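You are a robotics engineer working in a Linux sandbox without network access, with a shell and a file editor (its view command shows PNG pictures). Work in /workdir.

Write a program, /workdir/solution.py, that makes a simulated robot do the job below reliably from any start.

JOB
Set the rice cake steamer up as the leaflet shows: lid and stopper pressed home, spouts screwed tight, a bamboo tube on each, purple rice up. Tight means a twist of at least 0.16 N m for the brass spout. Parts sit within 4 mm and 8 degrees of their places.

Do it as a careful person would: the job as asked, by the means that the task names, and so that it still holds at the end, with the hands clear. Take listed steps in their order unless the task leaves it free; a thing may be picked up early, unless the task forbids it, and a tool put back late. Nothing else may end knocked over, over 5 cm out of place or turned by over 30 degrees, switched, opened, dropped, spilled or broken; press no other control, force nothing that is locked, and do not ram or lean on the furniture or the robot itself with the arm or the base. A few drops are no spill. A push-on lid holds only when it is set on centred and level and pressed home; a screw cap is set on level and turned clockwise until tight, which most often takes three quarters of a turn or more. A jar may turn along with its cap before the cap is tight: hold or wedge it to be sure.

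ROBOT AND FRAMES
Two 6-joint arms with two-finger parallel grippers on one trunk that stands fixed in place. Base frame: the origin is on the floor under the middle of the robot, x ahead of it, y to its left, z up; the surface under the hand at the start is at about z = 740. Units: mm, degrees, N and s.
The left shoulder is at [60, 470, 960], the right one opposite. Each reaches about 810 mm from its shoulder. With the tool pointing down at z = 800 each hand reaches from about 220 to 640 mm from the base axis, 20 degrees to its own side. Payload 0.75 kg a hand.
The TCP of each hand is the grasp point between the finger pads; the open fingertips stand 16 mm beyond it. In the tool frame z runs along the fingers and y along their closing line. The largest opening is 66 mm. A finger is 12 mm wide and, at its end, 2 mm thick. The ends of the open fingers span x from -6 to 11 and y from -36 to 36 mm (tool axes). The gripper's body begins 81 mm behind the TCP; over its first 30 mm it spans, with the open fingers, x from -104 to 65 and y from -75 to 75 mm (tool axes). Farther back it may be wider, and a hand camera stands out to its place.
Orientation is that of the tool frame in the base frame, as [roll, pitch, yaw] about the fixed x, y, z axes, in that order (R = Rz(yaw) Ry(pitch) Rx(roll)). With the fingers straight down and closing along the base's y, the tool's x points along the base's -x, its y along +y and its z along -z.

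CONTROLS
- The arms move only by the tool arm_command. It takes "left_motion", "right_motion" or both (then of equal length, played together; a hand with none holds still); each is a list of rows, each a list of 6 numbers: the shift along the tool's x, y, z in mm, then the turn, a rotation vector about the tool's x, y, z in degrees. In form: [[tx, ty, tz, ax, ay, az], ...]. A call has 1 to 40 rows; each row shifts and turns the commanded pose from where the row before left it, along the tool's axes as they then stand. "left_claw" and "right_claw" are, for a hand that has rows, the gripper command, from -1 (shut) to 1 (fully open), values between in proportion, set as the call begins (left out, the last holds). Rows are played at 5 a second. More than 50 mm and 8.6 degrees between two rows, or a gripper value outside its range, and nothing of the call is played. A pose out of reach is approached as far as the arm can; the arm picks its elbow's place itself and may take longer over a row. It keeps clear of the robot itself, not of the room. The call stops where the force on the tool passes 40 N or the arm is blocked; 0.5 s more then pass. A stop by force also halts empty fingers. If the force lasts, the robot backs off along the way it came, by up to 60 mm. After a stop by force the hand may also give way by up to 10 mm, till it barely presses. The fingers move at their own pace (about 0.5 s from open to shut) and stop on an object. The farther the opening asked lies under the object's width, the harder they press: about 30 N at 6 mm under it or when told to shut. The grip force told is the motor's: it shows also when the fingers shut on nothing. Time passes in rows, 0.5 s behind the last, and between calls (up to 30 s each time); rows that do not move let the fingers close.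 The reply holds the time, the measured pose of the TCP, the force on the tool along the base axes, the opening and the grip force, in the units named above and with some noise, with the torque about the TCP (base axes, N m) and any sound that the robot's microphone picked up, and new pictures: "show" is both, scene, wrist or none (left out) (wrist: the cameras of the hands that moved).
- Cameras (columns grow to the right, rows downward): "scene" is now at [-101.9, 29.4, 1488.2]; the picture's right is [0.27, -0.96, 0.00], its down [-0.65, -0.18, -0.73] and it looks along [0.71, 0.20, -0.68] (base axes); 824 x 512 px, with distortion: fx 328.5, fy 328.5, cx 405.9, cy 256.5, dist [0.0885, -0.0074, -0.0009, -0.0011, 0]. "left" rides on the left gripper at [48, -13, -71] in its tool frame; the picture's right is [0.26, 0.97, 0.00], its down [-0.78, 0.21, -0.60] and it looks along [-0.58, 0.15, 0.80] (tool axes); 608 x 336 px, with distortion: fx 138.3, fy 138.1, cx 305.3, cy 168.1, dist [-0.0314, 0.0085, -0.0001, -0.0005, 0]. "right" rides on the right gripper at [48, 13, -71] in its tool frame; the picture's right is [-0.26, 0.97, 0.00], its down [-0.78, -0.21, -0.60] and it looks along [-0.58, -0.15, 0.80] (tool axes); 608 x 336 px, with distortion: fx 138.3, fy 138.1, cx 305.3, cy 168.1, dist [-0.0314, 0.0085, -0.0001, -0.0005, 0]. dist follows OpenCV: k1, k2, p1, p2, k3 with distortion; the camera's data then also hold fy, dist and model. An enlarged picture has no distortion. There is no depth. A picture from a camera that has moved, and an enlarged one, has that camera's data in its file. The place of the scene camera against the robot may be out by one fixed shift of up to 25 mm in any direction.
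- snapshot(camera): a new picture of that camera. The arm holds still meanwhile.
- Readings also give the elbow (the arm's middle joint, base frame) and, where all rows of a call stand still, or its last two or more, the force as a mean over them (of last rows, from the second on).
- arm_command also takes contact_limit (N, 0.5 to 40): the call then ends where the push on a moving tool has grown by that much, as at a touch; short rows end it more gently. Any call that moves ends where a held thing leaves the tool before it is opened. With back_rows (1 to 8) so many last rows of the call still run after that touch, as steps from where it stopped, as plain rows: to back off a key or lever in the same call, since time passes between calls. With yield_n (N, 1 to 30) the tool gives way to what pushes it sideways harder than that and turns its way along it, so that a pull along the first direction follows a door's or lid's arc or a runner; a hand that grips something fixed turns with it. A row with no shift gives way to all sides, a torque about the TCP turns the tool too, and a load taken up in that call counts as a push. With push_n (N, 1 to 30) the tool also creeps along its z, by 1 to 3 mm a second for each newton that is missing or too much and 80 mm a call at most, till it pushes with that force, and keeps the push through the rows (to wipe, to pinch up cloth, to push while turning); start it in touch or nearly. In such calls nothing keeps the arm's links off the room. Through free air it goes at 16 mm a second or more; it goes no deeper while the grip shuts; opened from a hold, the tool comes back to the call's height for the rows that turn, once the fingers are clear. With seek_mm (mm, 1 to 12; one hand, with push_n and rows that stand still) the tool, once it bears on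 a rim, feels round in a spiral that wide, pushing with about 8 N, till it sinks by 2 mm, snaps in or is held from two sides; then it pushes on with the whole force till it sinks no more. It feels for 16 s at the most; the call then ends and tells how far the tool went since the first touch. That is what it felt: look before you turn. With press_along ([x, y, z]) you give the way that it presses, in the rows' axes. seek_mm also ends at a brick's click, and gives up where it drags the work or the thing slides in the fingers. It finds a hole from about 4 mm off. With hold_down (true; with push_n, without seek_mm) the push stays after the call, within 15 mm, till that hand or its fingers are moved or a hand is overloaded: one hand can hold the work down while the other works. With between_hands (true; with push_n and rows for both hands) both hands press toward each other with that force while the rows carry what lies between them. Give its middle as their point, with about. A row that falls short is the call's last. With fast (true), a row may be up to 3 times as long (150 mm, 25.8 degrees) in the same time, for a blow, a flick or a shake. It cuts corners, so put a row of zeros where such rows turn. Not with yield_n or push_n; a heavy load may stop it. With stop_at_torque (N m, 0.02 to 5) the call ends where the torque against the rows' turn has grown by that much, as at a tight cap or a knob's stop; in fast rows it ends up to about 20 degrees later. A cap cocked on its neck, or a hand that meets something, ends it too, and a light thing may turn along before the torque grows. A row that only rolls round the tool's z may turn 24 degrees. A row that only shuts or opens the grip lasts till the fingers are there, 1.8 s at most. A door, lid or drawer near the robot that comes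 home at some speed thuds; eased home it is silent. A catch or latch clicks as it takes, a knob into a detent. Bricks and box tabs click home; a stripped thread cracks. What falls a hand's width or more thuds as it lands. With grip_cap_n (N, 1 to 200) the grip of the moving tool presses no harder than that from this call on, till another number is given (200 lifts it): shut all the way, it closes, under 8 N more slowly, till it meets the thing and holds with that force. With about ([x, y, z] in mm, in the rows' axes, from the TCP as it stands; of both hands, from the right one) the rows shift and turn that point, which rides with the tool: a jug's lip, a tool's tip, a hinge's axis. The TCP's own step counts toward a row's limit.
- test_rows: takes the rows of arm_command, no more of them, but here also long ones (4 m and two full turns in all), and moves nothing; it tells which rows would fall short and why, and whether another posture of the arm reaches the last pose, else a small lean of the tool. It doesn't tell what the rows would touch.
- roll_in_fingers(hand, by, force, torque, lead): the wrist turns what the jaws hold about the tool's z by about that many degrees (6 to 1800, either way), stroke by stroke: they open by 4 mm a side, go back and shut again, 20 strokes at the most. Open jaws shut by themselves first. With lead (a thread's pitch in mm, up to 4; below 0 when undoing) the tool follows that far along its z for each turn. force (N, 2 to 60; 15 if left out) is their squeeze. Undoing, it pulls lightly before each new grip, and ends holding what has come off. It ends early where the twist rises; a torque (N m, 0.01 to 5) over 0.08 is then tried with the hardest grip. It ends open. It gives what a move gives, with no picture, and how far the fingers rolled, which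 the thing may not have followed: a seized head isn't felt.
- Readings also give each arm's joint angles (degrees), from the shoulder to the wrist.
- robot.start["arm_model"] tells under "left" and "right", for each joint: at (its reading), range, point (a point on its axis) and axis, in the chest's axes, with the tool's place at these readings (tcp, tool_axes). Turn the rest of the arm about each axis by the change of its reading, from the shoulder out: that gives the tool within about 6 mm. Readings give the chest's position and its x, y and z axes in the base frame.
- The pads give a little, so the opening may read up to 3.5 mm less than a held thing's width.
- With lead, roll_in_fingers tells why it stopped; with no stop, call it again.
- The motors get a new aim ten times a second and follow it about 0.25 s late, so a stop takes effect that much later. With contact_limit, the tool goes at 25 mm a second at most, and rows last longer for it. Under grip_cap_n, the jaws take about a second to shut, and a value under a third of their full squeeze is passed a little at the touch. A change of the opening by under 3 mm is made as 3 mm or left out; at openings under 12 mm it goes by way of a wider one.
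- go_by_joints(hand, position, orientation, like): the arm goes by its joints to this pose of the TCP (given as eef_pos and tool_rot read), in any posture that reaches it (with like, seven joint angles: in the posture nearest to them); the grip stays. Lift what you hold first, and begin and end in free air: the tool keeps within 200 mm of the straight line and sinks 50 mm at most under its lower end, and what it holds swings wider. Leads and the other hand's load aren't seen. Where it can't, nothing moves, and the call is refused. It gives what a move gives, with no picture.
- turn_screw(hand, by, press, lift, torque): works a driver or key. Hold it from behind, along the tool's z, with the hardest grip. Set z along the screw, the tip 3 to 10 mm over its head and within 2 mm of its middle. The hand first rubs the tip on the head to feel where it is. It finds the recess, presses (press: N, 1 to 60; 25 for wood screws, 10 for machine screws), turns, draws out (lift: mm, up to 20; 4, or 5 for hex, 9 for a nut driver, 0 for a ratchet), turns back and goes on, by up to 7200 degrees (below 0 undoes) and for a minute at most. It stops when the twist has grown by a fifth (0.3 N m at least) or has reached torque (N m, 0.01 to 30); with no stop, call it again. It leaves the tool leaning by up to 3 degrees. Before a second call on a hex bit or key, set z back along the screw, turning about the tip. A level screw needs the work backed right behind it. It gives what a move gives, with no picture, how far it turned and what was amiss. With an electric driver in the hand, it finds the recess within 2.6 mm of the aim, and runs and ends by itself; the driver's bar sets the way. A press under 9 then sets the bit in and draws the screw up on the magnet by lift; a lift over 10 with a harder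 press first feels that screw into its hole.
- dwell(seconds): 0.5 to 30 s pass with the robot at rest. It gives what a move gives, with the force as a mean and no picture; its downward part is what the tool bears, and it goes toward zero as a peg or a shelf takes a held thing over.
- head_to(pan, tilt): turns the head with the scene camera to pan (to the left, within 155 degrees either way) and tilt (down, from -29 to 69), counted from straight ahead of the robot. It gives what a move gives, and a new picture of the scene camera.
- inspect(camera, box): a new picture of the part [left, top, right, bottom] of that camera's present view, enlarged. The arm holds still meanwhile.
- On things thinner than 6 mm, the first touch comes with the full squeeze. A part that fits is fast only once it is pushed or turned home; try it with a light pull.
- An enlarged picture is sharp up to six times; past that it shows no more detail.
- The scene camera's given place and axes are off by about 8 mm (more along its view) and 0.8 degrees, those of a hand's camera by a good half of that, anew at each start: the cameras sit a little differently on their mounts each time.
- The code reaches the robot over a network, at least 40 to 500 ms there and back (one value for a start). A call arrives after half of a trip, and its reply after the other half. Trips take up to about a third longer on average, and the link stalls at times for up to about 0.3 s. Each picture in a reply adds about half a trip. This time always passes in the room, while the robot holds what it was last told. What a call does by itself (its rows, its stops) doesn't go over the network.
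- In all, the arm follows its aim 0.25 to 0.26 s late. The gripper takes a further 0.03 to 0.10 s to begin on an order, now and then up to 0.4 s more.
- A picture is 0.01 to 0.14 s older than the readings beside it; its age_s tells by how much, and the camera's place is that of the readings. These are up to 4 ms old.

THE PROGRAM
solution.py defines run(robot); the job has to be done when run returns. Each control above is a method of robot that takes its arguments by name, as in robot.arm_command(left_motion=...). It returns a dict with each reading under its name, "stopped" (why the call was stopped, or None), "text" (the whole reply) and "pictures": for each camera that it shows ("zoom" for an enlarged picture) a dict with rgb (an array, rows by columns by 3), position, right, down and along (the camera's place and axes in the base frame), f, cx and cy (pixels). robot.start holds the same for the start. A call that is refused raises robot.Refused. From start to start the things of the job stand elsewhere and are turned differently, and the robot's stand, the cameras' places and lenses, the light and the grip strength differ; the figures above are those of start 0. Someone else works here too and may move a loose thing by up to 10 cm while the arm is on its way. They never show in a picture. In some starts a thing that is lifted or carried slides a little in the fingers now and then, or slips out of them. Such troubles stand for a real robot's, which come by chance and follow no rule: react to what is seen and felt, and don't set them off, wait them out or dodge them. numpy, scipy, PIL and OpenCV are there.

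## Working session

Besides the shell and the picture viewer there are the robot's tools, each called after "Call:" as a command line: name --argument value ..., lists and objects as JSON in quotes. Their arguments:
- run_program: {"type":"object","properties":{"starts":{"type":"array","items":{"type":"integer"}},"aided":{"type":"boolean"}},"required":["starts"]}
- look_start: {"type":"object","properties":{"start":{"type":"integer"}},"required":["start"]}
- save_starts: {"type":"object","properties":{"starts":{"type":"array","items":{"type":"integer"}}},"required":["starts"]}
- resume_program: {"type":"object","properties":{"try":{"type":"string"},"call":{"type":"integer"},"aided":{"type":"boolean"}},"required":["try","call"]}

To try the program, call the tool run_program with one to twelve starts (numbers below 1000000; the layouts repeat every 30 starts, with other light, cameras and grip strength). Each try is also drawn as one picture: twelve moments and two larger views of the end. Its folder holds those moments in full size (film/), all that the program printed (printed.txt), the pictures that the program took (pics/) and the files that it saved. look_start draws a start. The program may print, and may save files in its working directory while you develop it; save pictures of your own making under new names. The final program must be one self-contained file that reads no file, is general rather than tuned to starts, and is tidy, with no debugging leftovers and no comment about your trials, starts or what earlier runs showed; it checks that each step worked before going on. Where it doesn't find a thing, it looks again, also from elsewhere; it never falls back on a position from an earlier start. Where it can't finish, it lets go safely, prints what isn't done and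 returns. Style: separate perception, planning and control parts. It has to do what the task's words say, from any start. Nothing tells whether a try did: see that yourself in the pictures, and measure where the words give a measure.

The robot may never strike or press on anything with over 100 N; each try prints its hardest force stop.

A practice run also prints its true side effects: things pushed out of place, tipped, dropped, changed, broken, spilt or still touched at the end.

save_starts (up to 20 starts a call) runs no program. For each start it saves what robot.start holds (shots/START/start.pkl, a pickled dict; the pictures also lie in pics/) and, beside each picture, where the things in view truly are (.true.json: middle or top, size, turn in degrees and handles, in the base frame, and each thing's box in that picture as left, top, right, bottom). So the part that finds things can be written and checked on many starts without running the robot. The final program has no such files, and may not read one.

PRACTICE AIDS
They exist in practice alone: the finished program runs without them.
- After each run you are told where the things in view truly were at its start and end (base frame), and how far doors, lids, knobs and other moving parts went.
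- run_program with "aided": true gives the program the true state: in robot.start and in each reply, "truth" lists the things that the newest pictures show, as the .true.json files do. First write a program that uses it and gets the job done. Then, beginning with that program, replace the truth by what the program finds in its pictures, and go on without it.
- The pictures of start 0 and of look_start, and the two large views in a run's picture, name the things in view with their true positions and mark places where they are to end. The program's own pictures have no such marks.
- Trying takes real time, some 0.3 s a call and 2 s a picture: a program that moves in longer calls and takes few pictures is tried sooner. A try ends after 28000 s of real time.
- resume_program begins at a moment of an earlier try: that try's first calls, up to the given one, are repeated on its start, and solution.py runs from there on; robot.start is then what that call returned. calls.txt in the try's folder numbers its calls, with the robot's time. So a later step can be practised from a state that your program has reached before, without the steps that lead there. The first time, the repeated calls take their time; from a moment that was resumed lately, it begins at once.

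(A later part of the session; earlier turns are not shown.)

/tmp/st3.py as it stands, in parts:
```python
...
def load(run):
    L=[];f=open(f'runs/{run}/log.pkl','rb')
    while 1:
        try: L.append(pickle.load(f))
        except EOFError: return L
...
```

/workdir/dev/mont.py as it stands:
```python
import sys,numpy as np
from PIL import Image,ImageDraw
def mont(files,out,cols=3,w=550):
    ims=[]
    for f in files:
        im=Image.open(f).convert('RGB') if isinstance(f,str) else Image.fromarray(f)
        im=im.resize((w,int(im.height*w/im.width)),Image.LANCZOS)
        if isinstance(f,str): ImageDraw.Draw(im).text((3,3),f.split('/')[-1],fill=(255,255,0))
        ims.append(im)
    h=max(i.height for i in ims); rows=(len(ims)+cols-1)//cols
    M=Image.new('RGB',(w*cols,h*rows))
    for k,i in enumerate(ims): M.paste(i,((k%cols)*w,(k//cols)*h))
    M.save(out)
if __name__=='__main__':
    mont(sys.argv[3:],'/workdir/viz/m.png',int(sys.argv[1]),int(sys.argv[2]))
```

```bash
cd /workdir; cat src/36_world.py
```

```text
class World:
    """What the robot believes about itself and the table, and the looking that keeps it true."""
    GOOD_FIT, SURE_FIT = 0.42, 0.55

    def __init__(self, robot):
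        self.robot, self.belief, self.things, self.lost = robot, Belief(), [], []
        self.hands = {side: Hand(self.belief, side, robot.start) for side in SIDES}
        self.head, self.pictures, self.reply = None, dict(robot.start["pictures"]), robot.start

    def note(self, reply):
        self.reply = reply
        for side, hand in self.hands.items():
            hand.note(read_pose(reply, side), reply[side + "_finger_gap"])
        return reply

    def all(self, *kinds):
        return [thing for thing in self.things if thing.kind in kinds]

    def one(self, kind):
        if not self.all(kind):
            raise Setback(f"the {kind.name} is not to be seen")
        return self.all(kind)[0]

    def add(self, kind, T, sigma):
        """A thing that is newly found, or found again."""
        thing = next((t for t in self.lost if t.kind is kind), None)
        if thing is None:
            thing = Thing(self.belief, kind, T, np.zeros(6))
        else:
            self.lost.remove(thing)
        thing.put(T, sigma)
        self.things.append(thing)
        return thing

    def lose(self, thing):
        """The thing is not where it was believed to be."""
        self.things.remove(thing)
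        self.lost.append(thing)

    def floor(self, spots):
        """The points of the table, a tray or the shut lid that lie at some places."""
        points = np.c_[spots, np.full(len(spots), TABLE)]
        for tray in self.all(BLUE_TRAY, GREEN_TRAY):
            inside = np.all(np.abs(apply(inv(tray.pose), points)[:, :2]) < [117, 132], 1)
            points[inside, 2] = TABLE + TRAY_FLOOR
        for lid in self.all(LID):
            if lean(lid.pose) < 5:
                points[norm(spots - lid.middle[:2]) < LID.radius, 2] = lid.pose[2, 3] + LID_TOP
        return points

    def aim_head(self):
        reply = self.note(self.robot.head_to(pan=0, tilt=50))
        self.pictures["scene"] = reply["pictures"]["scene"]
        self.head = Frame(self.belief, camera_pose(self.pictures["scene"]), [13, 13, 16, 0.7, 0.7, 0.7])

    def camera(self, name):
        return self.head if name == "scene" else self.hands[name].camera

    def view(self, name, points=None, margin=0.0):
        """A new picture of a camera: whole, or enlarged around some points."""
        box = None if points is None else self.box(name, points, margin)
        if box is None:
            return View(self.robot.snapshot(camera=name)["pictures"][name], self.camera(name))
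        return View(self.robot.inspect(camera=name, box=box)["pictures"]["zoom"], self.camera(name))

    def box(self, name, points, margin):
        whole = View(self.pictures[name], self.camera(name))
        pixels = whole.project(points)
        pad = margin * whole.focus[0] / norm(points - whole.eye).min()
        low, high = np.maximum(pixels.min(0) - pad, 0), np.minimum(pixels.max(0) + pad, whole.size)
        share = max(*((high - low) / whole.size), 1 / 6 if name == "scene" else 1 / 4)
        if share > 0.75 or np.any(high <= low):
            return None
        corner = np.clip((low + high - share * whole.size) / 2, 0, (1 - share) * whole.size)
        return [float(v) for v in np.round([*corner, *(corner + share * whole.size - 0.1)], 1)]

    def look(self, name, things, margin=15.0, also=()):
        """Enlarges some things in a camera and fits them; gives those that were found."""
        points = np.vstack([corners(thing.kind, thing.pose) for thing in things])
        return self.register(self.view(name, points, margin), [*things, *also])

    def blockers(self, thing=None):
        others = [other for other in self.things if other is not thing and other.kind not in (BLUE_TRAY, GREEN_TRAY)]
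        return others + [hand for hand in self.hands.values() if thing is not hand.fingers]

    def shown(self, view, thing):
        """The share of a thing's outline that a view should show."""
        outline = Outline(view, thing.kind, thing.pose, self.blockers(thing))
        return outline.share if len(outline) >= 12 else 0.0

    def relation(self, view, things):
        """How the belief's errors move some things in a view, and the noise of fitting them there."""
        G = np.vstack([adjoint(inv(t.pose)) @ (t.jacobian() - view.frame.jacobian()) for t in things])
        return G, block_diag(*[outline_noise(view, t.kind, t.pose) for t in things])

    def register(self, view, things):
        """Fits things to a view and corrects the belief with those that fit well."""
        things = [thing for thing in things if self.shown(view, thing)]
        if not things:
            return []
        G, noise = self.relation(view, things)
        match = Match(view, [t.kind for t in things], [t.pose for t in things], G @ self.belief.cov @ G.T + noise,
                      [self.blockers(t) for t in things])
        good = [score > self.GOOD_FIT and colour_fits(view, t.kind, match.pose(i), self.blockers(t))
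                for i, (t, score) in enumerate(zip(things, match.scores))]
        use = np.repeat(good, 6)
        self.belief.update(G, noise, match.information * np.outer(use, use), match.pull * use)
        return [thing for thing, ok in zip(things, good) if ok]

    def find(self, view, kind, spots, rests, wanted=1):
        """Searches a view for things that are not known yet, and adds those that fit surely."""
        found, poses = [], propose(view, kind, spots, rests, 4 + 4 * wanted)
        for _ in range(wanted):
            trials = [self.trial(view, kind, T) for T in poses if self.vacant(kind, T)]
            trials = [m for m in trials if m.scores[0] > (self.SURE_FIT if kind.lying else self.GOOD_FIT)
                      and self.vacant(kind, m.pose(0)) and colour_fits(view, kind, m.pose(0), self.blockers())]
            best = max(trials, key=evidence, default=None)
            if best is None or evidence(best) < 0.08:
                break
            thing = self.add(kind, best.poses[0], rest_doubt(kind, best.poses[0], 50))
            self.belief.update(*self.relation(view, [thing]), best.information, best.pull)
            found.append(thing)
        return found

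    def trial(self, view, kind, T):
        middle = apply(T, on_axis(kind.height / 2))[0]
        A = adjoint(inv(T) @ shift(*middle))
        farther = A[:, :3] @ (middle - view.eye) * 0.02
        spread = A @ np.diag(np.square(rest_doubt(kind, T, 0.7 * kind.pitch))) @ A.T + np.outer(farther, farther)
        return Match(view, [kind], [T], spread + outline_noise(view, kind, T), [self.blockers()])

    def vacant(self, kind, T):
        """Whether a thing could be at a pose without passing through the known ones."""
        core = apply(T, on_axis(*np.linspace(0.3, 0.9, 5) * kind.height))
        return all(thing.distance(core).min() > 0.4 * min(kind.radius, 15) for thing in self.all(TUBE, SPOUT, CORK))

    def expect(self, thing, height, axis, value, sigma, frame=None):
        """Takes in a coordinate, in some frame, of the point at a height on a thing's axis."""
        axes, J = (np.eye(4), 0.0) if frame is None else (frame.pose, frame.jacobian())
        point, direction = apply(thing.pose, [height * UP])[0], axes[:3, axis]
        G = np.r_[direction, np.radians(np.cross(point, direction))] @ (thing.jacobian() - J)
        error = value - (point - axes[:3, 3]) @ direction
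        self.belief.update(G[None], 0.0, np.eye(1) / sigma ** 2, np.array([error]) / sigma ** 2)

    def tie(self, a, b, T, sigma):
        """Takes in that frame b lies at pose T in frame a, within sigma along and about its axes."""
        G = adjoint(inv(b.pose)) @ (b.jacobian() - a.jacobian())
        information = np.diag(1 / np.square(sigma))
        self.belief.update(G, 0.0, information, information @ to_step(inv(b.pose) @ a.pose @ T))


def evidence(match):
    return (match.scores[0] - 0.3) * match.outlines[0].share


def rest_doubt(kind, T, sideways):
    """Doubt, along and about the base axes, of a thing that rests on a floor."""
    if kind.lying is None and lean(T) < 3:
        return [sideways, sideways, 0.5, 0.3, 0.3, 3]
    return [sideways, sideways, 1, 1.5, 1.5, 3] if abs(T[2, 2]) > 0.99 else [sideways, sideways, 2, 4, 4, 7]


def corners(kind, T):
    r = kind.radius * 0.9
    return apply(T, np.array(combinations([-r, r], [-r, r], [0, kind.height])).T)


def outline_noise(view, kind, T):
    """How far a fitted outline may mislead, from blur and from the model's simplicity."""
    middle = apply(inv(view.frame.pose) @ T, on_axis(kind.height / 2))[0]
    axes = view.frame.pose @ shift(*middle) @ rz(bearing(middle)) @ ry(np.degrees(np.arccos(unit(middle)[2])))
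    across = 0.12 + 0.25 * norm(middle) / view.focus[0]
    along, about = 0.2 + 2 * across * norm(middle) / kind.size / 2, np.degrees(2 * across / kind.size)
    A = adjoint(inv(T) @ axes)
    return A @ np.diag(np.square([across, across, along, about, about, about])) @ A.T
```

```bash
cd /workdir; cat src/40_planning.py src/50_control.py src/55_skills.py
```

```text
# ======================================================================== planning

PLATFORM = Block((-400, -640, 0), (190, 640, 835))      # what the arms are mounted on
PALM_MARGIN, FINGER_MARGIN, LOAD_MARGIN = 8.0, 1.0, 2.0
HOVER, LIFT = 50.0, 40.0        # how far the hand stands back from a grasp, and how high a thing is lifted


def tool_down(heading=0.0, tilt=0.0, roll=0.0):
    """Fingers leaning from straight down toward a heading; at roll 0 the camera is underneath."""
    return rz(heading) @ ry(180 - tilt) @ rz(roll)


class Grip:
    """A way to hold a round thing: the height on its axis, its width there, the fingers' angle to the axis
    (0: from its top), the hand's roll, and how far beyond the tool point the axis crosses the pads."""

    def __init__(self, height, width, pitch=0.0, roll=0.0, depth=0.0, spare=14.0, cost=0.0):
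        self.height, self.width, self.opening, self.cost = height, width, width + spare, cost
        self.tool = shift(z=height) @ tool_down(0, pitch, roll) @ shift(x=-2.0 if pitch else 0.0, z=-depth)

    def grasps(self, thing):
        """Tool poses in the thing's frame, all round its axis; on a lying thing, from above only."""
        if thing.upright:
            return rz(np.arange(0, 360, 10)) @ self.tool
        return rz(bearing(-thing.pose[2, :3]) + np.array([0, 10, -10, 20, -20, 30, -30])) @ self.tool


class Planner:
    def __init__(self, world):
        self.world = world

    def distance(self, hand, centres, radii, ignore=()):
        """Least distance between a set of balls and the surroundings, for each of many sets."""
        gaps = np.minimum(centres[..., 2] - TABLE, 60.0 + radii)
        for thing in self.world.things + self.world.fixtures:
            if thing not in ignore and thing is not hand.held:
                near = norm(centres - thing.middle) < thing.kind.size + radii + 70
                gaps[near] = np.minimum(gaps[near], thing.distance(centres[near]))
        other = next(h for h in self.world.hands.values() if h is not hand)
        for centre, radius in zip(*other.balls(other.joints, other.gap)):
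            if norm(centre - shoulder(hand.side)) < 900:
                gaps = np.minimum(gaps, norm(centres - centre) - radius - 15)
        return (gaps - radii).min(-1)

    def clearance(self, hand, joints, gap, load=None, ignore=(), fingers_ignore=(), load_ignore=()):
        """Room beyond the margins for an arm in many postures; load is a kind and its pose in the tool."""
        centres, radii = hand.balls(joints)
        room = self.distance(hand, centres, radii, ignore) - PALM_MARGIN
        palm, palm_radii = hand.balls(joints, limbs=False)
        column = np.maximum(norm(palm[..., :2] - shoulder(hand.side)[:2]) - 75, palm[..., 2] - 1020)
        room = np.minimum(room, (np.minimum(column, PLATFORM.distance(palm)) - palm_radii).min(-1) - PALM_MARGIN)
        tools, fingers = hand.pose_at(joints), finger_balls(gap)
        room = np.minimum(room, self.distance(hand, apply(tools, fingers[:, :3]), fingers[:, 3],
                                              [*ignore, *fingers_ignore]) - FINGER_MARGIN)
        if load is not None:
            balls = load[0].balls()
            centres = apply(tools @ load[1], balls[:, :3])
            room = np.minimum(room, self.distance(hand, centres, balls[:, 3], [*ignore, *load_ignore]) - LOAD_MARGIN)
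        return room

    def cost(self, hand, tools, gap, load=None, **ignoring):
        """Cost of each of many short sequences of tool poses; infinite where one cannot be done."""
        joints = hand.joints_for(tools)
        room = joint_room(joints).min(1)
        reachable = (room > 0) & (np.abs(np.diff(joints, axis=1)).max((1, 2), initial=0) < 35)
        costs = np.full(len(tools), np.inf)
        if reachable.any():
            joints, room = joints[reachable], room[reachable]
            free = self.clearance(hand, joints, gap, load, **ignoring).min(1)
            costs[reachable] = np.where(free > 0, 0, np.inf) + 3 * np.exp(-np.maximum(free, 0) / 4) \
                + 2 * np.exp(-room / 8) + np.abs(joints[:, 0, [3, 5]]).sum(1) / 200
        return costs

    def picking_costs(self, hand, thing, grasps, gap):
        tools = thing.pose @ grasps
        lifted = [shift(z=z) @ tools for z in (LIFT / 2, LIFT)]
        return self.cost(hand, np.stack([tools @ shift(z=-HOVER), tools @ shift(z=-HOVER / 2), tools, *lifted], 1), gap)

    def placing_costs(self, hand, kind, grasp, targets, gap, ignore=()):
        tools = targets @ grasp
        ways = [shift(z=LIFT) @ tools, shift(z=LIFT / 2) @ tools, tools,
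                tools @ shift(z=-HOVER / 2), tools @ shift(z=-HOVER)]
        return self.cost(hand, np.stack(ways, 1), gap, ignore=ignore)

    def best_grasp(self, hand, thing, styles, targets):
        """The cheapest grasp with which a thing can be taken and then put at one of the targets."""
        best, lowest = None, np.inf
        for style in styles:
            if style.cost >= lowest:
                continue
            grasps = style.grasps(thing)
            costs = style.cost + self.picking_costs(hand, thing, grasps, style.opening)
            if costs.min(initial=np.inf) < lowest:
                grasp = grasps[costs.argmin()]
                total = costs.min() + self.placing_costs(hand, thing.kind, grasp, targets, style.opening, [thing]).min()
                if total < lowest:
                    best, lowest = (style, grasp), total
        return best

    def route(self, hand, goal, gap, margin=12.0):
        """Corners of a free path in joint space from where the arm is to a goal."""
        start = hand.joints
        load = None if hand.held is None else (hand.held.kind, inv(hand.pose) @ hand.held.pose)
        ends = np.maximum(self.clearance(hand, np.array([start, goal]), gap, load), -10)
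        random = np.random.default_rng(0)
        routes = [[]] + [[raised(start, a), raised(goal, b)]
                         for a, b in sorted(zip(*combinations([0, 7, 15, 25, 35], [0, 7, 15, 25, 35])), key=sum)[1:]]
        routes += [[raised(start, a), raised(start + (goal - start) * random.random(6), c) + random.normal(0, 15, 6),
                    raised(goal, b)] for a, b, c in random.uniform(0, 35, (60, 3))]
        for vias in routes:
            path = subdivide(np.array([start, *np.clip(np.reshape(vias, (-1, 6)), *JOINT_RANGE.T), goal]))
            tools = hand.pose_at(path)
            away = [norm(tools[:, :3, 3] - end) + 100 * norm(tools[:, :3, 0] - x)
                    for end, x in zip(tools[[0, -1], :3, 3], tools[[0, -1], :3, 0])]
            needed = np.minimum(margin, np.minimum(*[end - 2 + 0.15 * way for end, way in zip(ends, away)]))
            if load is not None:
                leans = lean(tools @ load[1])
                if leans.max() > max(leans[0], leans[-1]) + 25:
                    continue
            if np.all(self.clearance(hand, path, gap, load) >= needed):
                return path
        raise Setback(f"no free path for the {hand.side} arm")


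def raised(joints, degrees):
    """The same posture with the arm swung up at the shoulder and the tool's lean about kept."""
    swung = joints + [0, -degrees, 0, 0, 0, 0]
    wrist = ry(degrees) @ rz(joints[3]) @ ry(joints[4]) @ rz(joints[5])
    level = np.r_[swung[:3], bearing(wrist[:3, 2]), lean(wrist), bearing(wrist[2, :3] * [-1, 1, 1])]
    return level if joint_room(level) > 0 and np.abs(level - swung).max() < 70 else swung


def subdivide(corners):
    """Joint postures along a path, close enough together to check and to follow."""
    legs = [np.linspace(a, b, 2 + int(np.max(np.abs(b - a) / [1.5, 1.5, 2, 4, 4, 6])))[1:]
            for a, b in zip(corners[:-1], corners[1:])]
    return np.vstack([corners[:1], *legs])


# ========================================================================= control

def claw_for(gap):
    return float(np.clip(2 * gap / FULL_GAP - 1, -1, 1))


class Arm:
    """Drives one soft arm. The aim is set ahead of the wanted posture by the joints' sag and friction."""
    FRICTION = np.array([0.2, 1.07, 0.52, 0.25, 0.3, 0.33])     # degrees of lag in either direction
    SAG = np.array([0, -0.19, -0.08, 0, 0, 0])                  # degrees per N m of the arm's weight
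    STIFFNESS = np.array([2.0, 4.5, 4.0, 1.0, 1.9, 0.5])        # N m per degree

    def __init__(self, robot, world, side):
        self.robot, self.world, self.side, self.hand = robot, world, side, world.hands[side]
        self.aim, self.aim_known = self.hand.posture.q + self.sag(self.hand.posture.q), False
        self.lag = np.array([-self.FRICTION, self.FRICTION])     # learnt lag when going back and forth

    def sag(self, q):
        return self.SAG * gravity_torques(self.side, q)

    def reading(self, name):
        return np.array(self.world.reply[f"{self.side}_{name}"])

    def resting_aim(self, q):
        return q + self.sag(q) + self.lag.mean(0)

    def as_read(self, joints):
        return joints - self.hand.posture.deviation(joints)

    def anchor(self):
        """Sets the aim anew where it is not known exactly. The hand has to be in free air."""
        self.aim, self.aim_known = self.resting_aim(self.hand.posture.q), True
        T, q = tool_pose(self.side, self.aim), self.aim * np.where(np.isin(range(6), (0, 3, 5)), -SIDES[self.side], 1)
        self.world.note(self.robot.go_by_joints(
            hand=self.side, position=T[:3, 3].tolist(), like=np.insert(q, 2, 0).tolist(),
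            orientation=Rotation.from_matrix(T[:3, :3]).as_euler("xyz", degrees=True).tolist()))

    def play(self, aims, gap=None, **options):
        """Plays aims (joint angles), five a second; gives the reason if the robot stopped early."""
        rows, ends = [], []
        for aim in aims:
            last = ends[-1] if ends else self.aim
            step = to_step(inv(tool_pose(self.side, last)) @ tool_pose(self.side, aim))
            count = 1 + int(max(norm(step[:3]) / 46, norm(step[3:]) / 8, np.abs(aim - last).max() / 8))
            for end in np.linspace(last, aim, count + 1)[1:]:
                rows.append(to_step(inv(tool_pose(self.side, last)) @ tool_pose(self.side, end)).tolist())
                ends.append(last := end)
        if gap is not None:
            options[self.side + "_claw"] = claw_for(gap)
        size = int(np.ceil(len(rows) / np.ceil(len(rows) / 40)))
        for first in range(0, len(rows), size):
            reply = self.robot.arm_command(**{self.side + "_motion": rows[first:first + size]}, **options)
            self.world.note(reply)
            if reply["stopped"]:
                self.aim, self.aim_known = self.resting_aim(self.hand.posture.q), False
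                return reply["stopped"]
            self.aim = ends[first:first + size][-1]
        return None

    def follow(self, path, speed=150.0, gap=None, learn=True):
        """Runs along true joint postures at about that speed, and comes to rest without pressing."""
        start = self.hand.posture.q
        path = self.timed(np.array([start] + [self.as_read(joints) for joints in path]), speed)
        middle, half = self.lag.mean(0), (self.lag[1] - self.lag[0]) / 2
        ways = np.clip(np.diff(path, axis=0) * (len(path) - 1) / (0.12 * half), -1, 1)
        aims = [q + self.sag(q) + middle + way * half for q, way in zip(path[1:], ways)]
        stopped = self.play(aims + [aims[-1], self.resting_aim(path[-1])], gap)
        if stopped:
            raise Setback(f"the {self.side} arm was stopped: {stopped}")
        if learn:
            moved = (np.abs(ways[-1]) == 1) & (np.abs(path[-1] - start) > 0.15 * half)
            self.lag[(ways[-1] > 0).astype(int), range(6)] += moved * np.clip(0.6 * (path[-1] - self.hand.posture.q),
                                                                              -0.3, 0.3)
            self.lag[1] = np.maximum(self.lag[1], self.lag[0] + 0.4 * self.FRICTION)

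    def timed(self, path, speed):
        """Resamples a path at five postures a second, easing in and out."""
        tools = tool_pose(self.side, path)
        lengths = np.max([norm(np.diff(tools[:, :3, 3], axis=0)), 4.5 * np.abs(np.diff(path, axis=0)).max(1)], 0)
        along = np.r_[0, np.cumsum(lengths + 1e-6)]
        count = int(along[-1] / (speed / 5))
        count += 1 + min(3, count + int(along[-1] > 4))
        paces = np.minimum(np.minimum(np.arange(count) + 1, count - np.arange(count)), 3)
        stations = np.r_[0, np.cumsum(paces)] / paces.sum() * along[-1]
        return np.array([np.interp(stations, along, column) for column in path.T]).T

    def straight_path(self, T):
        step = to_step(inv(self.hand.pose) @ T)
        path = self.hand.joints_for(between(self.hand.pose, T, 2 + int(max(norm(step[:3]) / 5, norm(step[3:]) / 2))))
        if joint_room(path).min() < min(joint_room(self.hand.joints) - 1, -8) or path[:, 2].min() < 15 \
                or np.abs(np.diff(path, axis=0, prepend=[self.hand.joints])).max() > 30:
            raise Setback(f"out of the {self.side} arm's reach")
        return path

    def line(self, T, speed=60.0, gap=None, learn=True):
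        self.follow(self.straight_path(T), speed, gap, learn)

    def settle(self, T, tolerance=1.5):
        """Goes to a nearby pose in free air and corrects until it is reached."""
        for _ in range(4):
            step = to_step(inv(self.hand.pose) @ T)
            if norm(step[:3]) < tolerance and norm(step[3:]) < tolerance:
                break
            self.line(T, 40)

    def trim(self, point, wanted, tolerance=0.4):
        """Brings a point of the tool frame over a place by the wrist, whose joints hardly stick."""
        for _ in range(5):
            now = apply(self.hand.pose, [point])[0]
            if norm((wanted - now)[:2]) < tolerance:
                break
            J = np.array([apply(self.hand.pose_at(self.hand.joints + step), [point])[0] - now
                          for step in np.eye(6)[3:]]).T[:2]
            step = np.linalg.solve(J.T @ J + 0.15 * np.eye(3), J.T @ (wanted - now)[:2])
            self.play([self.aim + np.r_[0, 0, 0, np.clip(0.85 * step, -1, 1)]])

    def press(self, T, force, rows=5, **options):
        """Aims at a pose and, beyond it, for a force (base axes) on what the hand bears on."""
        joints = self.hand.joints_for(T)
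        frames = joint_frames(self.side, joints)
        torques = joint_torques(frames, frames[-1][:3, 3], np.asarray(force, float))
        half = (self.lag[1] - self.lag[0]) / 2
        aim = self.resting_aim(self.as_read(joints)) + torques / self.STIFFNESS \
            + half * np.clip(torques / self.STIFFNESS / (0.5 * half), -1, 1)
        return self.play([*np.linspace(self.aim, aim, rows + 1)[1:], aim, aim, aim], **options)

    def relax(self):
        self.play(np.linspace(self.aim, self.resting_aim(self.hand.posture.q), 3)[1:])

    def grip(self, gap, force=200.0):
        self.play([self.aim] * (3 if force == 200 else 5), gap, grip_cap_n=float(force))
        return self.hand.gap


class Worker:
    """One arm's skills: going somewhere, taking a thing, and setting it down."""

    def __init__(self, robot, world, planner, side):
        self.world, self.planner, self.side = world, planner, side
        self.arm, self.hand, self.grip = Arm(robot, world, side), world.hands[side], None

    def travel(self, T, gap=None):
        if not self.arm.aim_known:
            self.arm.anchor()
        widest = self.hand.gap if gap is None else max(gap, self.hand.gap)
        self.arm.follow(self.planner.route(self.hand, self.hand.joints_for(T), widest), gap=gap)

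    def park(self):
        self.travel(shift(290, 450 * SIDES[self.side], 1060) @ tool_down())

    def look(self, things, margin=15.0):
        return self.world.look(self.side, things, margin)

    def in_hand(self):
        """The held thing's pose in the tool frame."""
        return inv(self.hand.pose) @ self.hand.held.pose

    def pick(self, thing, grip, grasp, force=200.0):
        self.travel(thing.pose @ grasp @ shift(z=-HOVER), grip.opening)
        for back in (HOVER, HOVER / 2):
            self.arm.settle(thing.pose @ grasp @ shift(z=-back), 3.0)
            if not self.look([thing], 25):
                raise Setback(f"the {thing.kind.name} is not where it was")
        self.arm.line(thing.pose @ grasp)
        self.arm.settle(thing.pose @ grasp)
        gap = self.arm.grip(0, force)
        if abs(gap + 1 - grip.width) > 4:
            raise Setback(f"the fingers closed to {gap:.0f} mm on the {thing.kind.name}")
        self.hand.held, self.grip = thing, grip
        thing.attach(self.hand.tool)
        thing.doubt([1, 4, 1, 4, 2, 4], self.hand.pose)
        for along, sigma in ((0, 0.3), (20, 0.5)):
            self.world.expect(thing, grip.height + along, 1, 0.0, sigma, self.hand.tool)

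    def lift(self, height=LIFT):
        self.arm.line(shift(z=height) @ self.hand.pose, learn=False)
        self.check_hold()

    def check_hold(self):
        thing = self.hand.held
        thing.doubt([2, 0.2, 2, 0.5, 4, 0.5], self.hand.pose)
        if self.hand.gap < self.grip.width - 5 or not self.look([thing], 10):
            raise Setback(f"the {thing.kind.name} is not in the fingers")

    def release(self, sigma=(1.5, 1.5, 1, 1, 1, 3)):
        thing, self.hand.held = self.hand.held, None
        thing.attach(None)
        thing.doubt(sigma, shift(*thing.middle))
        self.arm.grip(self.grip.opening)
        self.arm.line(self.hand.pose @ shift(z=-HOVER), learn=False)
```

```bash
cd /workdir; cat dev/tools.py dev/base.py dev/t6.py dev/t7.py; echo ------; cat dev/d1.py dev/off.py
```

```text
# ---------------------------------------------------------------- development only
import pickle, time, traceback
np.set_printoptions(precision=2, suppress=True, linewidth=200)
class Log:
    def __init__(s,robot):
        s.r=robot; s.n=0; s.Refused=robot.Refused; s.start=robot.start; s.truth={}; s.t=0; s.add('start',{},robot.start)
    def add(s,n,kw,r):
        d={k:v for k,v in r.items() if k!='pictures'}
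        d['pictures']={k:{a:b for a,b in v.items() if a!='rgb'} for k,v in (r.get('pictures') or {}).items()}
        if r.get('truth') and r.get('pictures'): s.truth=r['truth']
        s.t=r.get('t',s.t)
        with open('log.pkl','ab') as f: pickle.dump((n,kw,d),f)
        if 'left_eef_pos' in r:
            e=extra(r)
            if e: say('   reply:',e[:300])
    def __getattr__(s,n):
        def f(**kw):
            r=getattr(s.r,n)(**kw); s.n+=1; s.add(n,kw,r); return r
        return f
LOG=[None]
def extra(r):
    ks=('t:','left_','right_','chest','head pan','left joints','right joints')
    return ' | '.join(l for l in r['text'].split('\n') if l and not l.startswith(ks))
def say(*a):
    with open('debug.txt','a') as f: print(f'[{LOG[0].n} {LOG[0].t:.0f}s]' if LOG[0] else '',*a,file=f)
NAMES={'steamer boiler':(BOILER,52.5),'steamer lid':(LID,20),'cork stopper':(CORK,14.5),'brass spout':(SPOUT,20),'bamboo tube':(TUBE,75),'green tray':(GREEN_TRAY,11),'blue tray':(BLUE_TRAY,7)}
def truth_pose(o):
    k,h=NAMES[o['name']]; return k,shift(*o['centre'])@rz(o['yaw'])@ry(o['tilt'] if o['tilt']>3 else 0)@shift(z=-h)
def versus(world,things=None):
    out=[]
    for t in things or world.things:
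        c=[o for o in LOG[0].truth if o['name'] in NAMES and NAMES[o['name']][0] is t.kind]
        if c:
            o=min(c,key=lambda o:norm(np.array(o['centre'])-t.middle)); out.append(f"{t.kind.name} true {o['centre']} y{o['yaw']:.0f} t{o['tilt']} err {np.round(t.middle-o['centre'],1)} lean {lean(t.pose):.1f}")
    say('   vs',' | '.join(out))
_Match=Match
PICS=[True]
class Match(_Match):
    def __init__(s,view,kinds,poses,spread,blockers):
        super().__init__(view,kinds,poses,spread,blockers)
        say('   match',' '.join(f"{k.name}:{sc:.2f}/{len(o)} d{np.round(s.steps[6*i:6*i+6],1)}" for i,(k,sc,o) in enumerate(zip(kinds,s.scores,s.outlines))))
        if PICS[0]:
            im=(255*(view.rgb/255)**.75).astype(np.uint8)
            for i,o in enumerate(s.outlines):
                if len(o):
                    for T,c in ((poses[i],(255,80,255)),(s.pose(i),(0,255,255) if s.scores[i]>World.GOOD_FIT else (255,0,0))):
                        for u,v in np.round(o.at(T)[0]).astype(int):
                            if 0<=u<im.shape[1] and 0<=v<im.shape[0]: im[v,u]=c
            cv2.putText(im,' '.join(f'{k.name}:{x:.2f}' for k,x in zip(kinds,s.scores)),(2,im.shape[0]-4),0,.45,(255,255,0))
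            cv2.imwrite(f'm{LOG[0].n:04d}.png',im[...,::-1])
def state(arm,label='',T=None):
    h=arm.hand; e='' if T is None else f'err {np.round(h.pose[:3,3]-T[:3,3],1)} {np.round(to_step(h.pose@inv(T))[3:],1)}'
    say(label,arm.side[0],np.round(h.pose[:3,3],1),e,'F',arm.reading('force'),'T',arm.reading('ft_torque'),'gap',h.gap,arm.reading('grip_force'))
_follow=Arm.follow
def follow(s,path,*a,**k):
    try: _follow(s,path,*a,**k)
    finally: state(s,' follow',s.hand.pose_at(path[-1]))
Arm.follow=follow
_press=Arm.press
def press(s,T,force,*a,**k):
    r=_press(s,T,force,*a,**k); state(s,f' press {np.round(force,1)}',T); return r
Arm.press=press
class _P(pickle.Pickler):
    def persistent_id(s,o):
        if isinstance(o,Log): return 'robot'
        if isinstance(o,type) and globals().get(o.__name__) is o: return 'g:'+o.__name__
        if isinstance(o,Kind):
            for n,v in globals().items():
                if v is o: return 'g:'+n
    def reducer_override(s,o):
        c=type(o)
        if globals().get(c.__name__) is c and c.__module__==Log.__module__ and not isinstance(o,BaseException): return (object.__new__,(c,),o.__dict__)
        return NotImplemented
class _U(pickle.Unpickler):
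    def persistent_load(s,i): return LOG[0] if i=='robot' else globals()[i[2:]]
def checkpoint(name,obj):
    with open(f'ck_{name}_{LOG[0].n}.pkl','wb') as f: _P(f).dump(obj)
    say('CHECKPOINT',name)
def restore(robot,path):
    LOG[0]=Log(robot); LOG[0].n=int(path.rsplit('_',1)[1][:-4])
    with open('/workdir/runs/'+path,'rb') as f: return _U(f).load()
def setup(robot):
    LOG[0]=robot=Log(robot); w=World(robot); p=Planner(w); L,R=[Worker(robot,w,p,s) for s in SIDES]
    for a in (L,R): a.park()
    w.aim_head()
    for o in robot.truth:
        if o['name'] in NAMES and o['tilt']<50:
            k,T=truth_pose(o); w.add(k,T,[2,2,.5,.3,.3,3] if o['tilt']<.5 else [2,2,1,1.5,1.5,3])
    w.look('scene',[w.one(BOILER),w.one(LID)],30,also=w.all(BLUE_TRAY)+w.all(CORK)); w.look('scene',w.all(TUBE)+w.all(SPOUT),40,also=w.all(GREEN_TRAY))
    for a in (L,R): a.look([a.hand.fingers],10)
    return robot,w,p,L,R
def calib(w,a,things,spots):
    for T in spots:
        a.travel(T); w.register(w.view(a.side),things)
def truth(w,things,cam='scene'):
    w.robot.snapshot(camera=cam); versus(w,things)
def bring(a,base,local,entry,gap=None):
    """carry the held thing over its place; gives goal(z)"""
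    w,p,h=a.world,a.planner,a.hand; t=h.held
    targets=lambda: base.pose@local
    i=p.placing_costs(h,t.kind,inv(a.in_hand()),targets(),a.grip.opening).argmin(); goal=lambda z=0: shift(z=z)@targets()[i]@inv(a.in_hand())
    a.travel(goal(LIFT)); a.check_hold(); w.look(a.side,[t,base]); w.look('scene',[base,t]); versus(w,[t,base])
    a.arm.line(goal(entry+5)); w.look(a.side,[t],30,also=[base]); w.look('scene',[base,t])
    a.arm.trim(a.in_hand()[:3,3],targets()[i][:3,3]); state(a.arm,'trimmed',goal(entry+5))
    return goal
def lid_on(w,p,L,move):
    lid,bo=w.one(LID),w.one(BOILER); h=L.hand
    calib(w,L,[lid,bo,w.one(BLUE_TRAY),w.one(CORK)],[shift(*lid.middle+[0,-20,190])@tool_down(-80),shift(*bo.middle+[-70,90,190])@tool_down(-45)])
    local=shift(z=105.5-LID_SEAT)@rz(np.arange(0,360,60))
    grip,grasp=p.best_grasp(h,lid,[Grip(29.5,27.4)],bo.pose@local)
    L.pick(lid,grip,grasp); L.lift()
    goal=bring(L,bo,local,9)
    L.arm.line(goal(2),20,learn=False)
    for F in (15,22,28,33):
        L.arm.press(goal(0),[0,0,-F])
        if 'snap' in w.reply.get('heard',''): break
    L.arm.relax(); bo.attach(lid); T=h.pose
    L.arm.line(shift(*move,6)@T,40,learn=False); L.arm.line(shift(*move,-1)@T,20,learn=False)
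    L.release(); L.look([lid]); truth(w,[lid,bo])
def run(robot):
    robot,w,p,L,R=setup(robot); lid_on(w,p,L,(-40,40)); L.park(); lid=w.one(LID); w.look('scene',[w.one(BOILER),lid]); checkpoint('lid',(w,p,L,R))
    sp=[s for s in w.all(SPOUT) if s.upright][0]
    calib(w,R,w.all(TUBE)+[sp,lid,w.one(BOILER),w.one(GREEN_TRAY)],[shift(330,-260,1010)@tool_down(40),shift(340,-100,1000)@tool_down(60,20)])
    local=rz(np.arange(30,360,120))@rz(120)@shift(52,0,LID_TOP); local=rz(90+60+np.arange(0,360,120))@shift(52,0,LID_TOP)
    k=norm((lid.pose@local)[:,:3,3]-shoulder('right')).argmin(); local=local[k]@rz(np.arange(0,360,10))
    grip,grasp=p.best_grasp(R.hand,sp,[Grip(23,21.2,a,r,depth=6,cost=a/50+r/180) for a in (0,20,35,50) for r in (0,180)],lid.pose@local); say('grip',grip.cost)
    R.pick(sp,grip,grasp); R.lift(); goal=bring(R,lid,local,0); R.arm.line(goal(-1),20,learn=False); truth(w,[sp]); R.release(); R.look([sp]); R.park(); truth(w,[sp]); checkpoint('staged',(w,p,L,R))
    k=0; local=shift(*STUDS[k],LID_TOP)@rz(np.arange(0,360,10))
    grip,grasp=p.best_grasp(L.hand,sp,[Grip(23,21.2,depth=7)],lid.pose@local)
    L.pick(sp,grip,grasp); L.lift(25); goal=bring(L,lid,local,11); truth(w,[sp,lid]); checkpoint('over',(w,p,L,R,sp,goal(0)))
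    for z in (10,7,4,1):
        L.arm.line(goal(z),20,learn=False); truth(w,[sp,lid])
    checkpoint('on',(w,p,L,R,sp,goal(0)))
def run(robot):
    w,p,L,R,sp=restore(robot,'017_start9/ck_stroke_203.pkl'); lid=w.one(LID); a=L.arm; h=L.hand
    for stroke in range(2):
        if stroke:
            a.grip(29); a.play([np.r_[a.aim[:5],-165]]*2); state(a,'back'); sp.doubt([2,2,1,0,0,0],shift(*sp.middle)); lid.doubt([2,2,0,0,0,1],shift(*lid.middle)); w.look('left',[sp],45,also=[lid]); a.trim(np.array([0,0,7]),sp.middle); state(a,'trimmed'); a.grip(0); truth(w,[sp])
            checkpoint('stroke',(w,p,L,R,sp))
        a.press(h.pose,[0,0,-3])
        if not stroke: a.play([a.aim+[0,0,0,0,0,330]]); a.relax(); continue
        for k in range(33):
            s=a.play([a.aim+[0,0,0,0,0,d] for d in (2.5,5,7.5,10,10,10)]); state(a,f'turn q5 {h.posture.q[5]:.1f} lag {a.aim[5]-h.posture.q[5]:.2f}'); truth(w,[sp,lid])
            if s or abs(a.reading('ft_torque')[2])>0.45: say('stopped',s); a.grip(29); truth(w,[sp,lid]); return
        a.relax()
------
exec(open('/workdir/dev/off.py').read())
import time
def mk(L):
    w=World.__new__(World); w.belief=Belief(); w.things=[]; w.lost=[]; w.hands={}
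    pics=[loadpic(p['file']) for n,kw,d in L if n in('inspect','snapshot') for p in d['pictures'].values()]
    w.head=Frame(w.belief,camera_pose(pics[-1]),[13,13,16,.7,.7,.7]); return w,[View(p,w.head) for p in pics]
_trial=World.trial
V='-v' in sys.argv
def trial(s,view,kind,T):
    m=_trial(s,view,kind,T)
    if V: print('    trial',kind.name,T[:3,3],round(lean(T)),round(bearing(T[:3,2] if lean(T)>5 else T[:3,0])),'score %.2f share %.2f ev %.2f'%(m.scores[0],m.outlines[0].share,evidence(m)),colour_fits(view,kind,m.pose(0),s.blockers()))
    return m
World.trial=trial
ims=[]
for st in [a for a in sys.argv[1:] if a[0]!='-']:
    L=loadlog(f'013_start{st}'); truth=L[-1][2]['truth']; w,views=mk(L); whole=views[-1]; t0=time.process_time(); tt=[]
    for kind in (BLUE_TRAY,GREEN_TRAY,BOILER,LID):
        spots=w.floor(floor_grid(kind.pitch)) if kind is LID else np.c_[floor_grid(kind.pitch),np.full(len(floor_grid(kind.pitch)),TABLE)]
        if kind.paints: f=w.find(whole,kind,spots,kind.rests())
        else:
            T=propose(whole,kind,spots,kind.rests()[:1],1)[0]; v=views[0 if kind is LID else 1]
            g=floor_grid(3,T[:2,3]-12,T[:2,3]+13); f=w.find(v,kind,np.c_[g,np.full(len(g),T[2,3])],kind.rests())
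        tt.append(time.process_time()-t0)
    b=w.one(BOILER).middle; g=floor_grid(9,[b[0]+80,-250],[900,250]); w.find(whole,LEAFLET,np.c_[g,np.full(len(g),TABLE)],LEAFLET.rests()); tt.append(time.process_time()-t0)
    for v in views[:3]: w.register(v,w.all(BLUE_TRAY,GREEN_TRAY,BOILER,LID))
    tt.append(time.process_time()-t0)
    for kind,n in ((TUBE,3),(SPOUT,3),(CORK,1)):
        for v in [views[i] for i in ((0,1,2) if kind is CORK else (2,1,0))]:
            if len(w.all(kind))<n: w.find(v,kind,w.floor(floor_grid(kind.pitch)),kind.rests(),n-len(w.all(kind)))
        tt.append(time.process_time()-t0)
    off=w.one(BOILER).middle-[o for o in truth if o['name']=='steamer boiler'][0]['centre']
    out=[]
    for o in truth:
        if o['name'] not in NAMES: continue
        c=w.all(NAMES[o['name']][0]); t=min(c,key=lambda t:norm(t.middle-off-o['centre'])) if c else None
        if t is None or norm(t.middle-off-o['centre'])>15: out.append(f"MISSING {o['name']} {o['centre']}"); continue
        per={BOILER:180,LID:120,BLUE_TRAY:180,GREEN_TRAY:360}.get(t.kind)
        out.append(f"{t.kind.name[:3]} {norm(t.middle-off-o['centre']):.0f}"+(f"/{wrap(bearing(t.pose[:3,0])-o['yaw'],per):.0f}" if per else '')+(' TILT' if abs(lean(t.pose)-o['tilt'])>8 else ''))
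    print(st,'off',off.round(),len(w.things),' '.join(out),np.round(np.diff([0]+tt),1))
    ims.append(cv2.resize(overlay(views[2],[(t.kind,t.pose) for t in w.things]),None,fx=.66,fy=.66,interpolation=cv2.INTER_AREA)); ims.append(overlay(whole,[(t.kind,t.pose) for t in w.things])[20:358,140:684])
sheet(ims,4 if len(ims)>4 else 2)
import glob,json,pickle,sys,os
for f in sorted(glob.glob('/workdir/src/*.py')): exec(open(f).read())
exec(open('/workdir/dev/tools.py').read())
sys.path.insert(0,'/workdir/dev')
from PIL import Image
Match=_Match
def say(*a): pass
def loadpic(f):
    d=json.load(open(f[:-4]+'.json')); d={k:(np.array(v) if isinstance(v,list) else v) for k,v in d.items()}
    d['rgb']=np.array(Image.open(f).convert('RGB')); d['file']=f; return d
def loadlog(run):
    run=run if '/' in run else '/workdir/runs/'+run; L=[]
    with open(run+'/log.pkl','rb') as f:
        for _ in range(100000):
            try: L.append(pickle.load(f))
            except EOFError: break
    files=sorted(glob.glob(run+'/pics/*.png')); k=0; last=None
    for n,kw,d in L:
        if 'left_eef_pos' in d: last=d
        d['state']=last; names=list(d['pictures']); grp=files[k:k+len(names)]; k+=len(names)
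        for nm in names:
            c=[f for f in grp if f.endswith(nm+'.png')]
            if c: d['pictures'][nm]['file']=c[0]
    return L
class Fixed:
    def __init__(s,T): s.pose=T
def plainview(f):
    p=loadpic(f); return View(p,Fixed(camera_pose(p)))
def overlay(view,items,z=1):
    im=cv2.resize((255*(view.rgb/255)**.75).astype(np.uint8),None,fx=z,fy=z,interpolation=cv2.INTER_CUBIC)
    for k,T in items:
        o=Outline(view,k,T)
        if len(o):
            for u,v in ((o.at(T)[0]+.5)*z).astype(int): im[v,u]=(0,255,255)
    return im
def sheet(ims,cols,f='/workdir/viz/m.png'):
    h=max(i.shape[0] for i in ims); w=max(i.shape[1] for i in ims); rows=-(-len(ims)//cols); o=np.zeros((rows*h,cols*w,3),np.uint8)
    for k,i in enumerate(ims): o[k//cols*h:k//cols*h+i.shape[0],k%cols*w:k%cols*w+i.shape[1]]=i
    Image.fromarray(o).save(f)
def response(view,kind,T):
    o=Outline(view,kind,T); px,n,_=o.at(T); off,w=view.edges(px,n,3); return (w*np.exp(-.5*(off/1.2)**2)).max(1).mean()
```

View /workdir/start0/pics/000_scene.png

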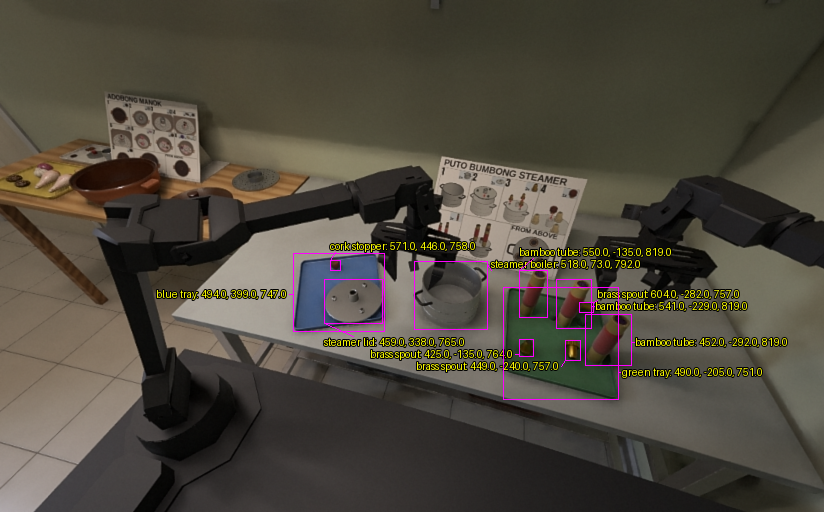

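```bash
cd /workdir; ls runs shots; python3 - <<'E'
import json,glob,numpy as np
for d in sorted(glob.glob('shots/*'),key=lambda s:int(s.split('/')[1])):
    f=glob.glob(d+'/pics/*scene*.true.json')+glob.glob(d+'/*scene*.true.json')
    t=json.load(open(f[0]))
    if d=='shots/0': print(t if isinstance(t,list) else t.keys())
    t=t if isinstance(t,list) else t.get('things',t)
    print(d.split('/')[1],' '.join(f"{o['name'].split()[-1][:2]}({o['centre'][0]:.0f},{o['centre'][1]:.0f},{o['centre'][2]:.0f},t{o['tilt']:.0f})" for o in t if 'centre' in o))
E
cat dev/t4.py; ls runs/013_start31/pics
```

```text
runs:
002_start0
003_start0
004_start0
005_start0
006_start2
006_start3
006_start6
006_start9
007_start2
007_start9
008_start1
009_start1
010_start6
011_start3
011_start6
012_start11
013_start125
013_start157
013_start188
013_start222
013_start253
013_start284
013_start31
013_start315
013_start347
013_start378
013_start62
013_start94
014_start7
014_start9
015_start9
016_start9
017_start9
018_start9

shots:
0
1
10
11
12
13
14
15
16
17
18
19
2
3
4
5
6
7
8
9
dict_keys(['time_s', 'things'])
0 bo(518,73,792,t0) tu(550,-135,819,t0) tu(452,-292,819,t0) tu(541,-229,819,t0) li(459,338,765,t1) st(571,446,758,t0) sp(425,-135,764,t0) sp(449,-240,757,t102) sp(604,-282,757,t102) tr(490,-205,751,t0) tr(494,399,747,t0)
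1 bo(531,62,792,t0) tu(550,-135,819,t0) tu(519,-206,819,t0) tu(337,-308,815,t0) li(429,352,764,t0) st(556,368,758,t0) sp(425,-135,764,t0) sp(457,-214,757,t102) sp(495,-284,757,t102) tr(490,-205,751,t0)
2 bo(485,69,792,t0) tu(550,-135,819,t0) tu(588,-277,819,t0) tu(438,-286,819,t0) li(456,389,764,t0) st(571,350,758,t0) sp(425,-135,764,t0) sp(516,-290,757,t102) sp(655,-223,753,t102) tr(490,-205,751,t0) tr(490,382,747,t0)
3 bo(523,79,792,t0) tu(543,-191,819,t0) tu(604,-251,819,t0) tu(507,-327,819,t0) li(447,358,764,t0) st(588,371,758,t0) sp(419,-209,764,t0) sp(378,-258,757,t102) sp(561,-355,757,t101) tr(482,362,747,t0) tr(493,-269,751,t0)
4 bo(424,-7,792,t0) tu(521,-236,819,t0) tu(286,-361,815,t0) tu(552,-339,819,t0) li(375,322,765,t1) st(542,302,758,t0) sp(396,-231,764,t0) sp(461,-321,757,t102) sp(348,-279,757,t102) tr(429,300,747,t0) tr(458,-304,751,t0) le(707,93,873,t0)
5 bo(476,39,792,t0) tu(581,-181,819,t0) tu(512,-344,819,t0) tu(631,-261,819,t0) li(406,363,765,t1) st(532,322,758,t0) sp(456,-177,764,t0) sp(434,-228,757,t102) sp(451,-317,764,t0) tr(519,-249,751,t0) tr(461,358,747,t0)
6 bo(422,35,792,t0) tu(447,-172,819,t0) tu(454,-340,819,t0) tu(344,-259,819,t0) li(408,298,764,t0) st(520,359,758,t0) sp(322,-178,764,t0) sp(401,-326,757,t102) sp(505,-304,757,t101) tr(390,-245,751,t0) tr(403,325,747,t0) le(699,-16,873,t0)
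7 bo(403,61,792,t0) tu(434,-157,819,t0) tu(394,-237,819,t0) tu(548,-328,815,t0) li(345,351,764,t0) st(495,293,758,t0) sp(309,-161,764,t0) sp(300,-277,757,t102) sp(493,-235,757,t102) tr(376,-229,751,t0) tr(399,357,747,t0)
8 bo(473,31,792,t0) tu(525,-233,819,t0) tu(572,-366,819,t0) tu(469,-377,819,t0) li(408,292,764,t0) st(551,317,758,t0) sp(400,-240,764,t0) sp(293,-389,753,t102) sp(492,-289,757,t102) tr(470,-306,751,t0) tr(437,280,747,t0) le(742,26,873,t0)
9 bo(430,60,792,t0) tu(426,-217,819,t0) tu(352,-347,819,t0) tu(449,-325,819,t0) li(404,353,764,t0) st(524,373,758,t0) sp(301,-210,764,t0) sp(450,-267,757,t102) sp(348,-261,757,t102) tr(362,-284,751,t0) le(682,-43,873,t0) tr(415,376,747,t0)
10 bo(515,33,792,t0) tu(536,-188,819,t0) tu(474,-303,819,t0) tu(635,-266,815,t0) li(440,365,764,t0) st(567,339,758,t0) sp(412,-196,764,t0) sp(468,-234,757,t102) sp(599,-342,757,t102) tr(481,-262,751,t0) tr(475,369,747,t0)
11 bo(366,52,792,t0) tu(450,-168,819,t0) tu(405,-246,819,t0) tu(525,-341,815,t0) li(341,362,764,t0) st(489,365,758,t0) sp(325,-155,764,t0) sp(315,-279,757,t102) sp(362,-319,757,t102) tr(383,-232,751,t0) tr(381,354,747,t0) le(701,-48,873,t0)
12 bo(479,49,792,t0) tu(563,-223,819,t0) tu(407,-262,819,t0) tu(482,-354,819,t0) li(444,334,764,t0) st(601,317,758,t0) sp(439,-210,764,t0) sp(468,-296,757,t102) sp(588,-291,757,t102) tr(496,-286,751,t0) tr(478,327,747,t0)
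13 bo(471,17,792,t0) tu(547,-188,819,t0) tu(553,-289,819,t0) tu(561,-352,819,t0) li(477,307,765,t1) st(533,440,758,t0) sp(424,-209,764,t0) sp(482,-334,757,t102) sp(352,-345,753,t102) tr(500,-267,751,t0) tr(516,354,747,t0)
14 bo(516,-18,792,t0) tu(601,-210,819,t0) tu(603,-324,819,t0) tu(572,-363,819,t0) li(527,322,764,t0) st(659,342,758,t0) sp(476,-207,764,t0) sp(428,-315,757,t102) sp(537,-281,757,t102) tr(539,-279,751,t0)
15 bo(414,-22,792,t0) tu(498,-221,819,t0) tu(510,-318,819,t0) tu(449,-280,819,t0) li(399,275,764,t0) st(522,264,758,t0) sp(376,-245,764,t0) sp(368,-417,757,t101) sp(346,-326,757,t101) tr(453,-301,751,t0) tr(433,269,747,t0)
16 bo(477,33,792,t0) tu(550,-185,819,t0) tu(643,-356,815,t0) tu(489,-227,819,t0) li(458,323,765,t1) st(601,354,758,t0) sp(425,-185,764,t0) sp(495,-338,757,t101) sp(339,-318,753,t102) tr(490,-255,751,t0) tr(491,359,747,t0)
17 bo(436,77,792,t0) tu(490,-134,819,t0) tu(396,-179,819,t0) tu(592,-203,815,t0) li(403,402,764,t0) st(527,333,758,t0) sp(366,-118,764,t0) sp(445,-301,757,t102) sp(327,-245,757,t102) tr(422,-196,751,t0) tr(444,382,747,t0)
18 bo(499,20,792,t0) tu(550,-185,819,t0) tu(489,-294,819,t0) tu(555,-355,819,t0) li(442,277,764,t0) st(571,300,758,t0) sp(425,-185,764,t0) sp(647,-268,753,t102) sp(493,-227,757,t102) tr(490,-255,751,t0) tr(490,292,747,t0)
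19 bo(426,77,792,t0) tu(500,-135,819,t0) tu(446,-294,819,t0) tu(600,-261,815,t0) li(383,398,764,t0) st(505,408,758,t0) sp(375,-135,764,t0) sp(309,-346,753,t102) sp(453,-182,757,t102) tr(440,-205,751,t0) tr(418,396,747,t0) le(758,31,873,t0)
def run(robot):
    LOG[0]=robot=Log(robot); w=World(robot); p=Planner(w); L,R=[Worker(robot,w,p,s) for s in SIDES]
    for a in (L,R): a.park()
    w.aim_head()
    for y in (330,0,-330):
        w.view('scene',np.array(combinations([210,760],[y-220,y+220],[TABLE])).T)
    w.view('scene')
000_left.json
000_left.png
000_right.json
000_right.png
000_scene.json
000_scene.png
006_scene.json
006_scene.png
007_zoom.json
007_zoom.png
008_zoom.json
008_zoom.png
009_zoom.json
009_zoom.png
010_scene.json
010_scene.png
```

```bash
cd /workdir; python3 dev/mont.py 2 824 runs/013_start31/pics/007_zoom.png runs/013_start31/pics/008_zoom.png runs/013_start31/pics/009_zoom.png runs/013_start31/pics/010_scene.png
```

```text
(no output)
```

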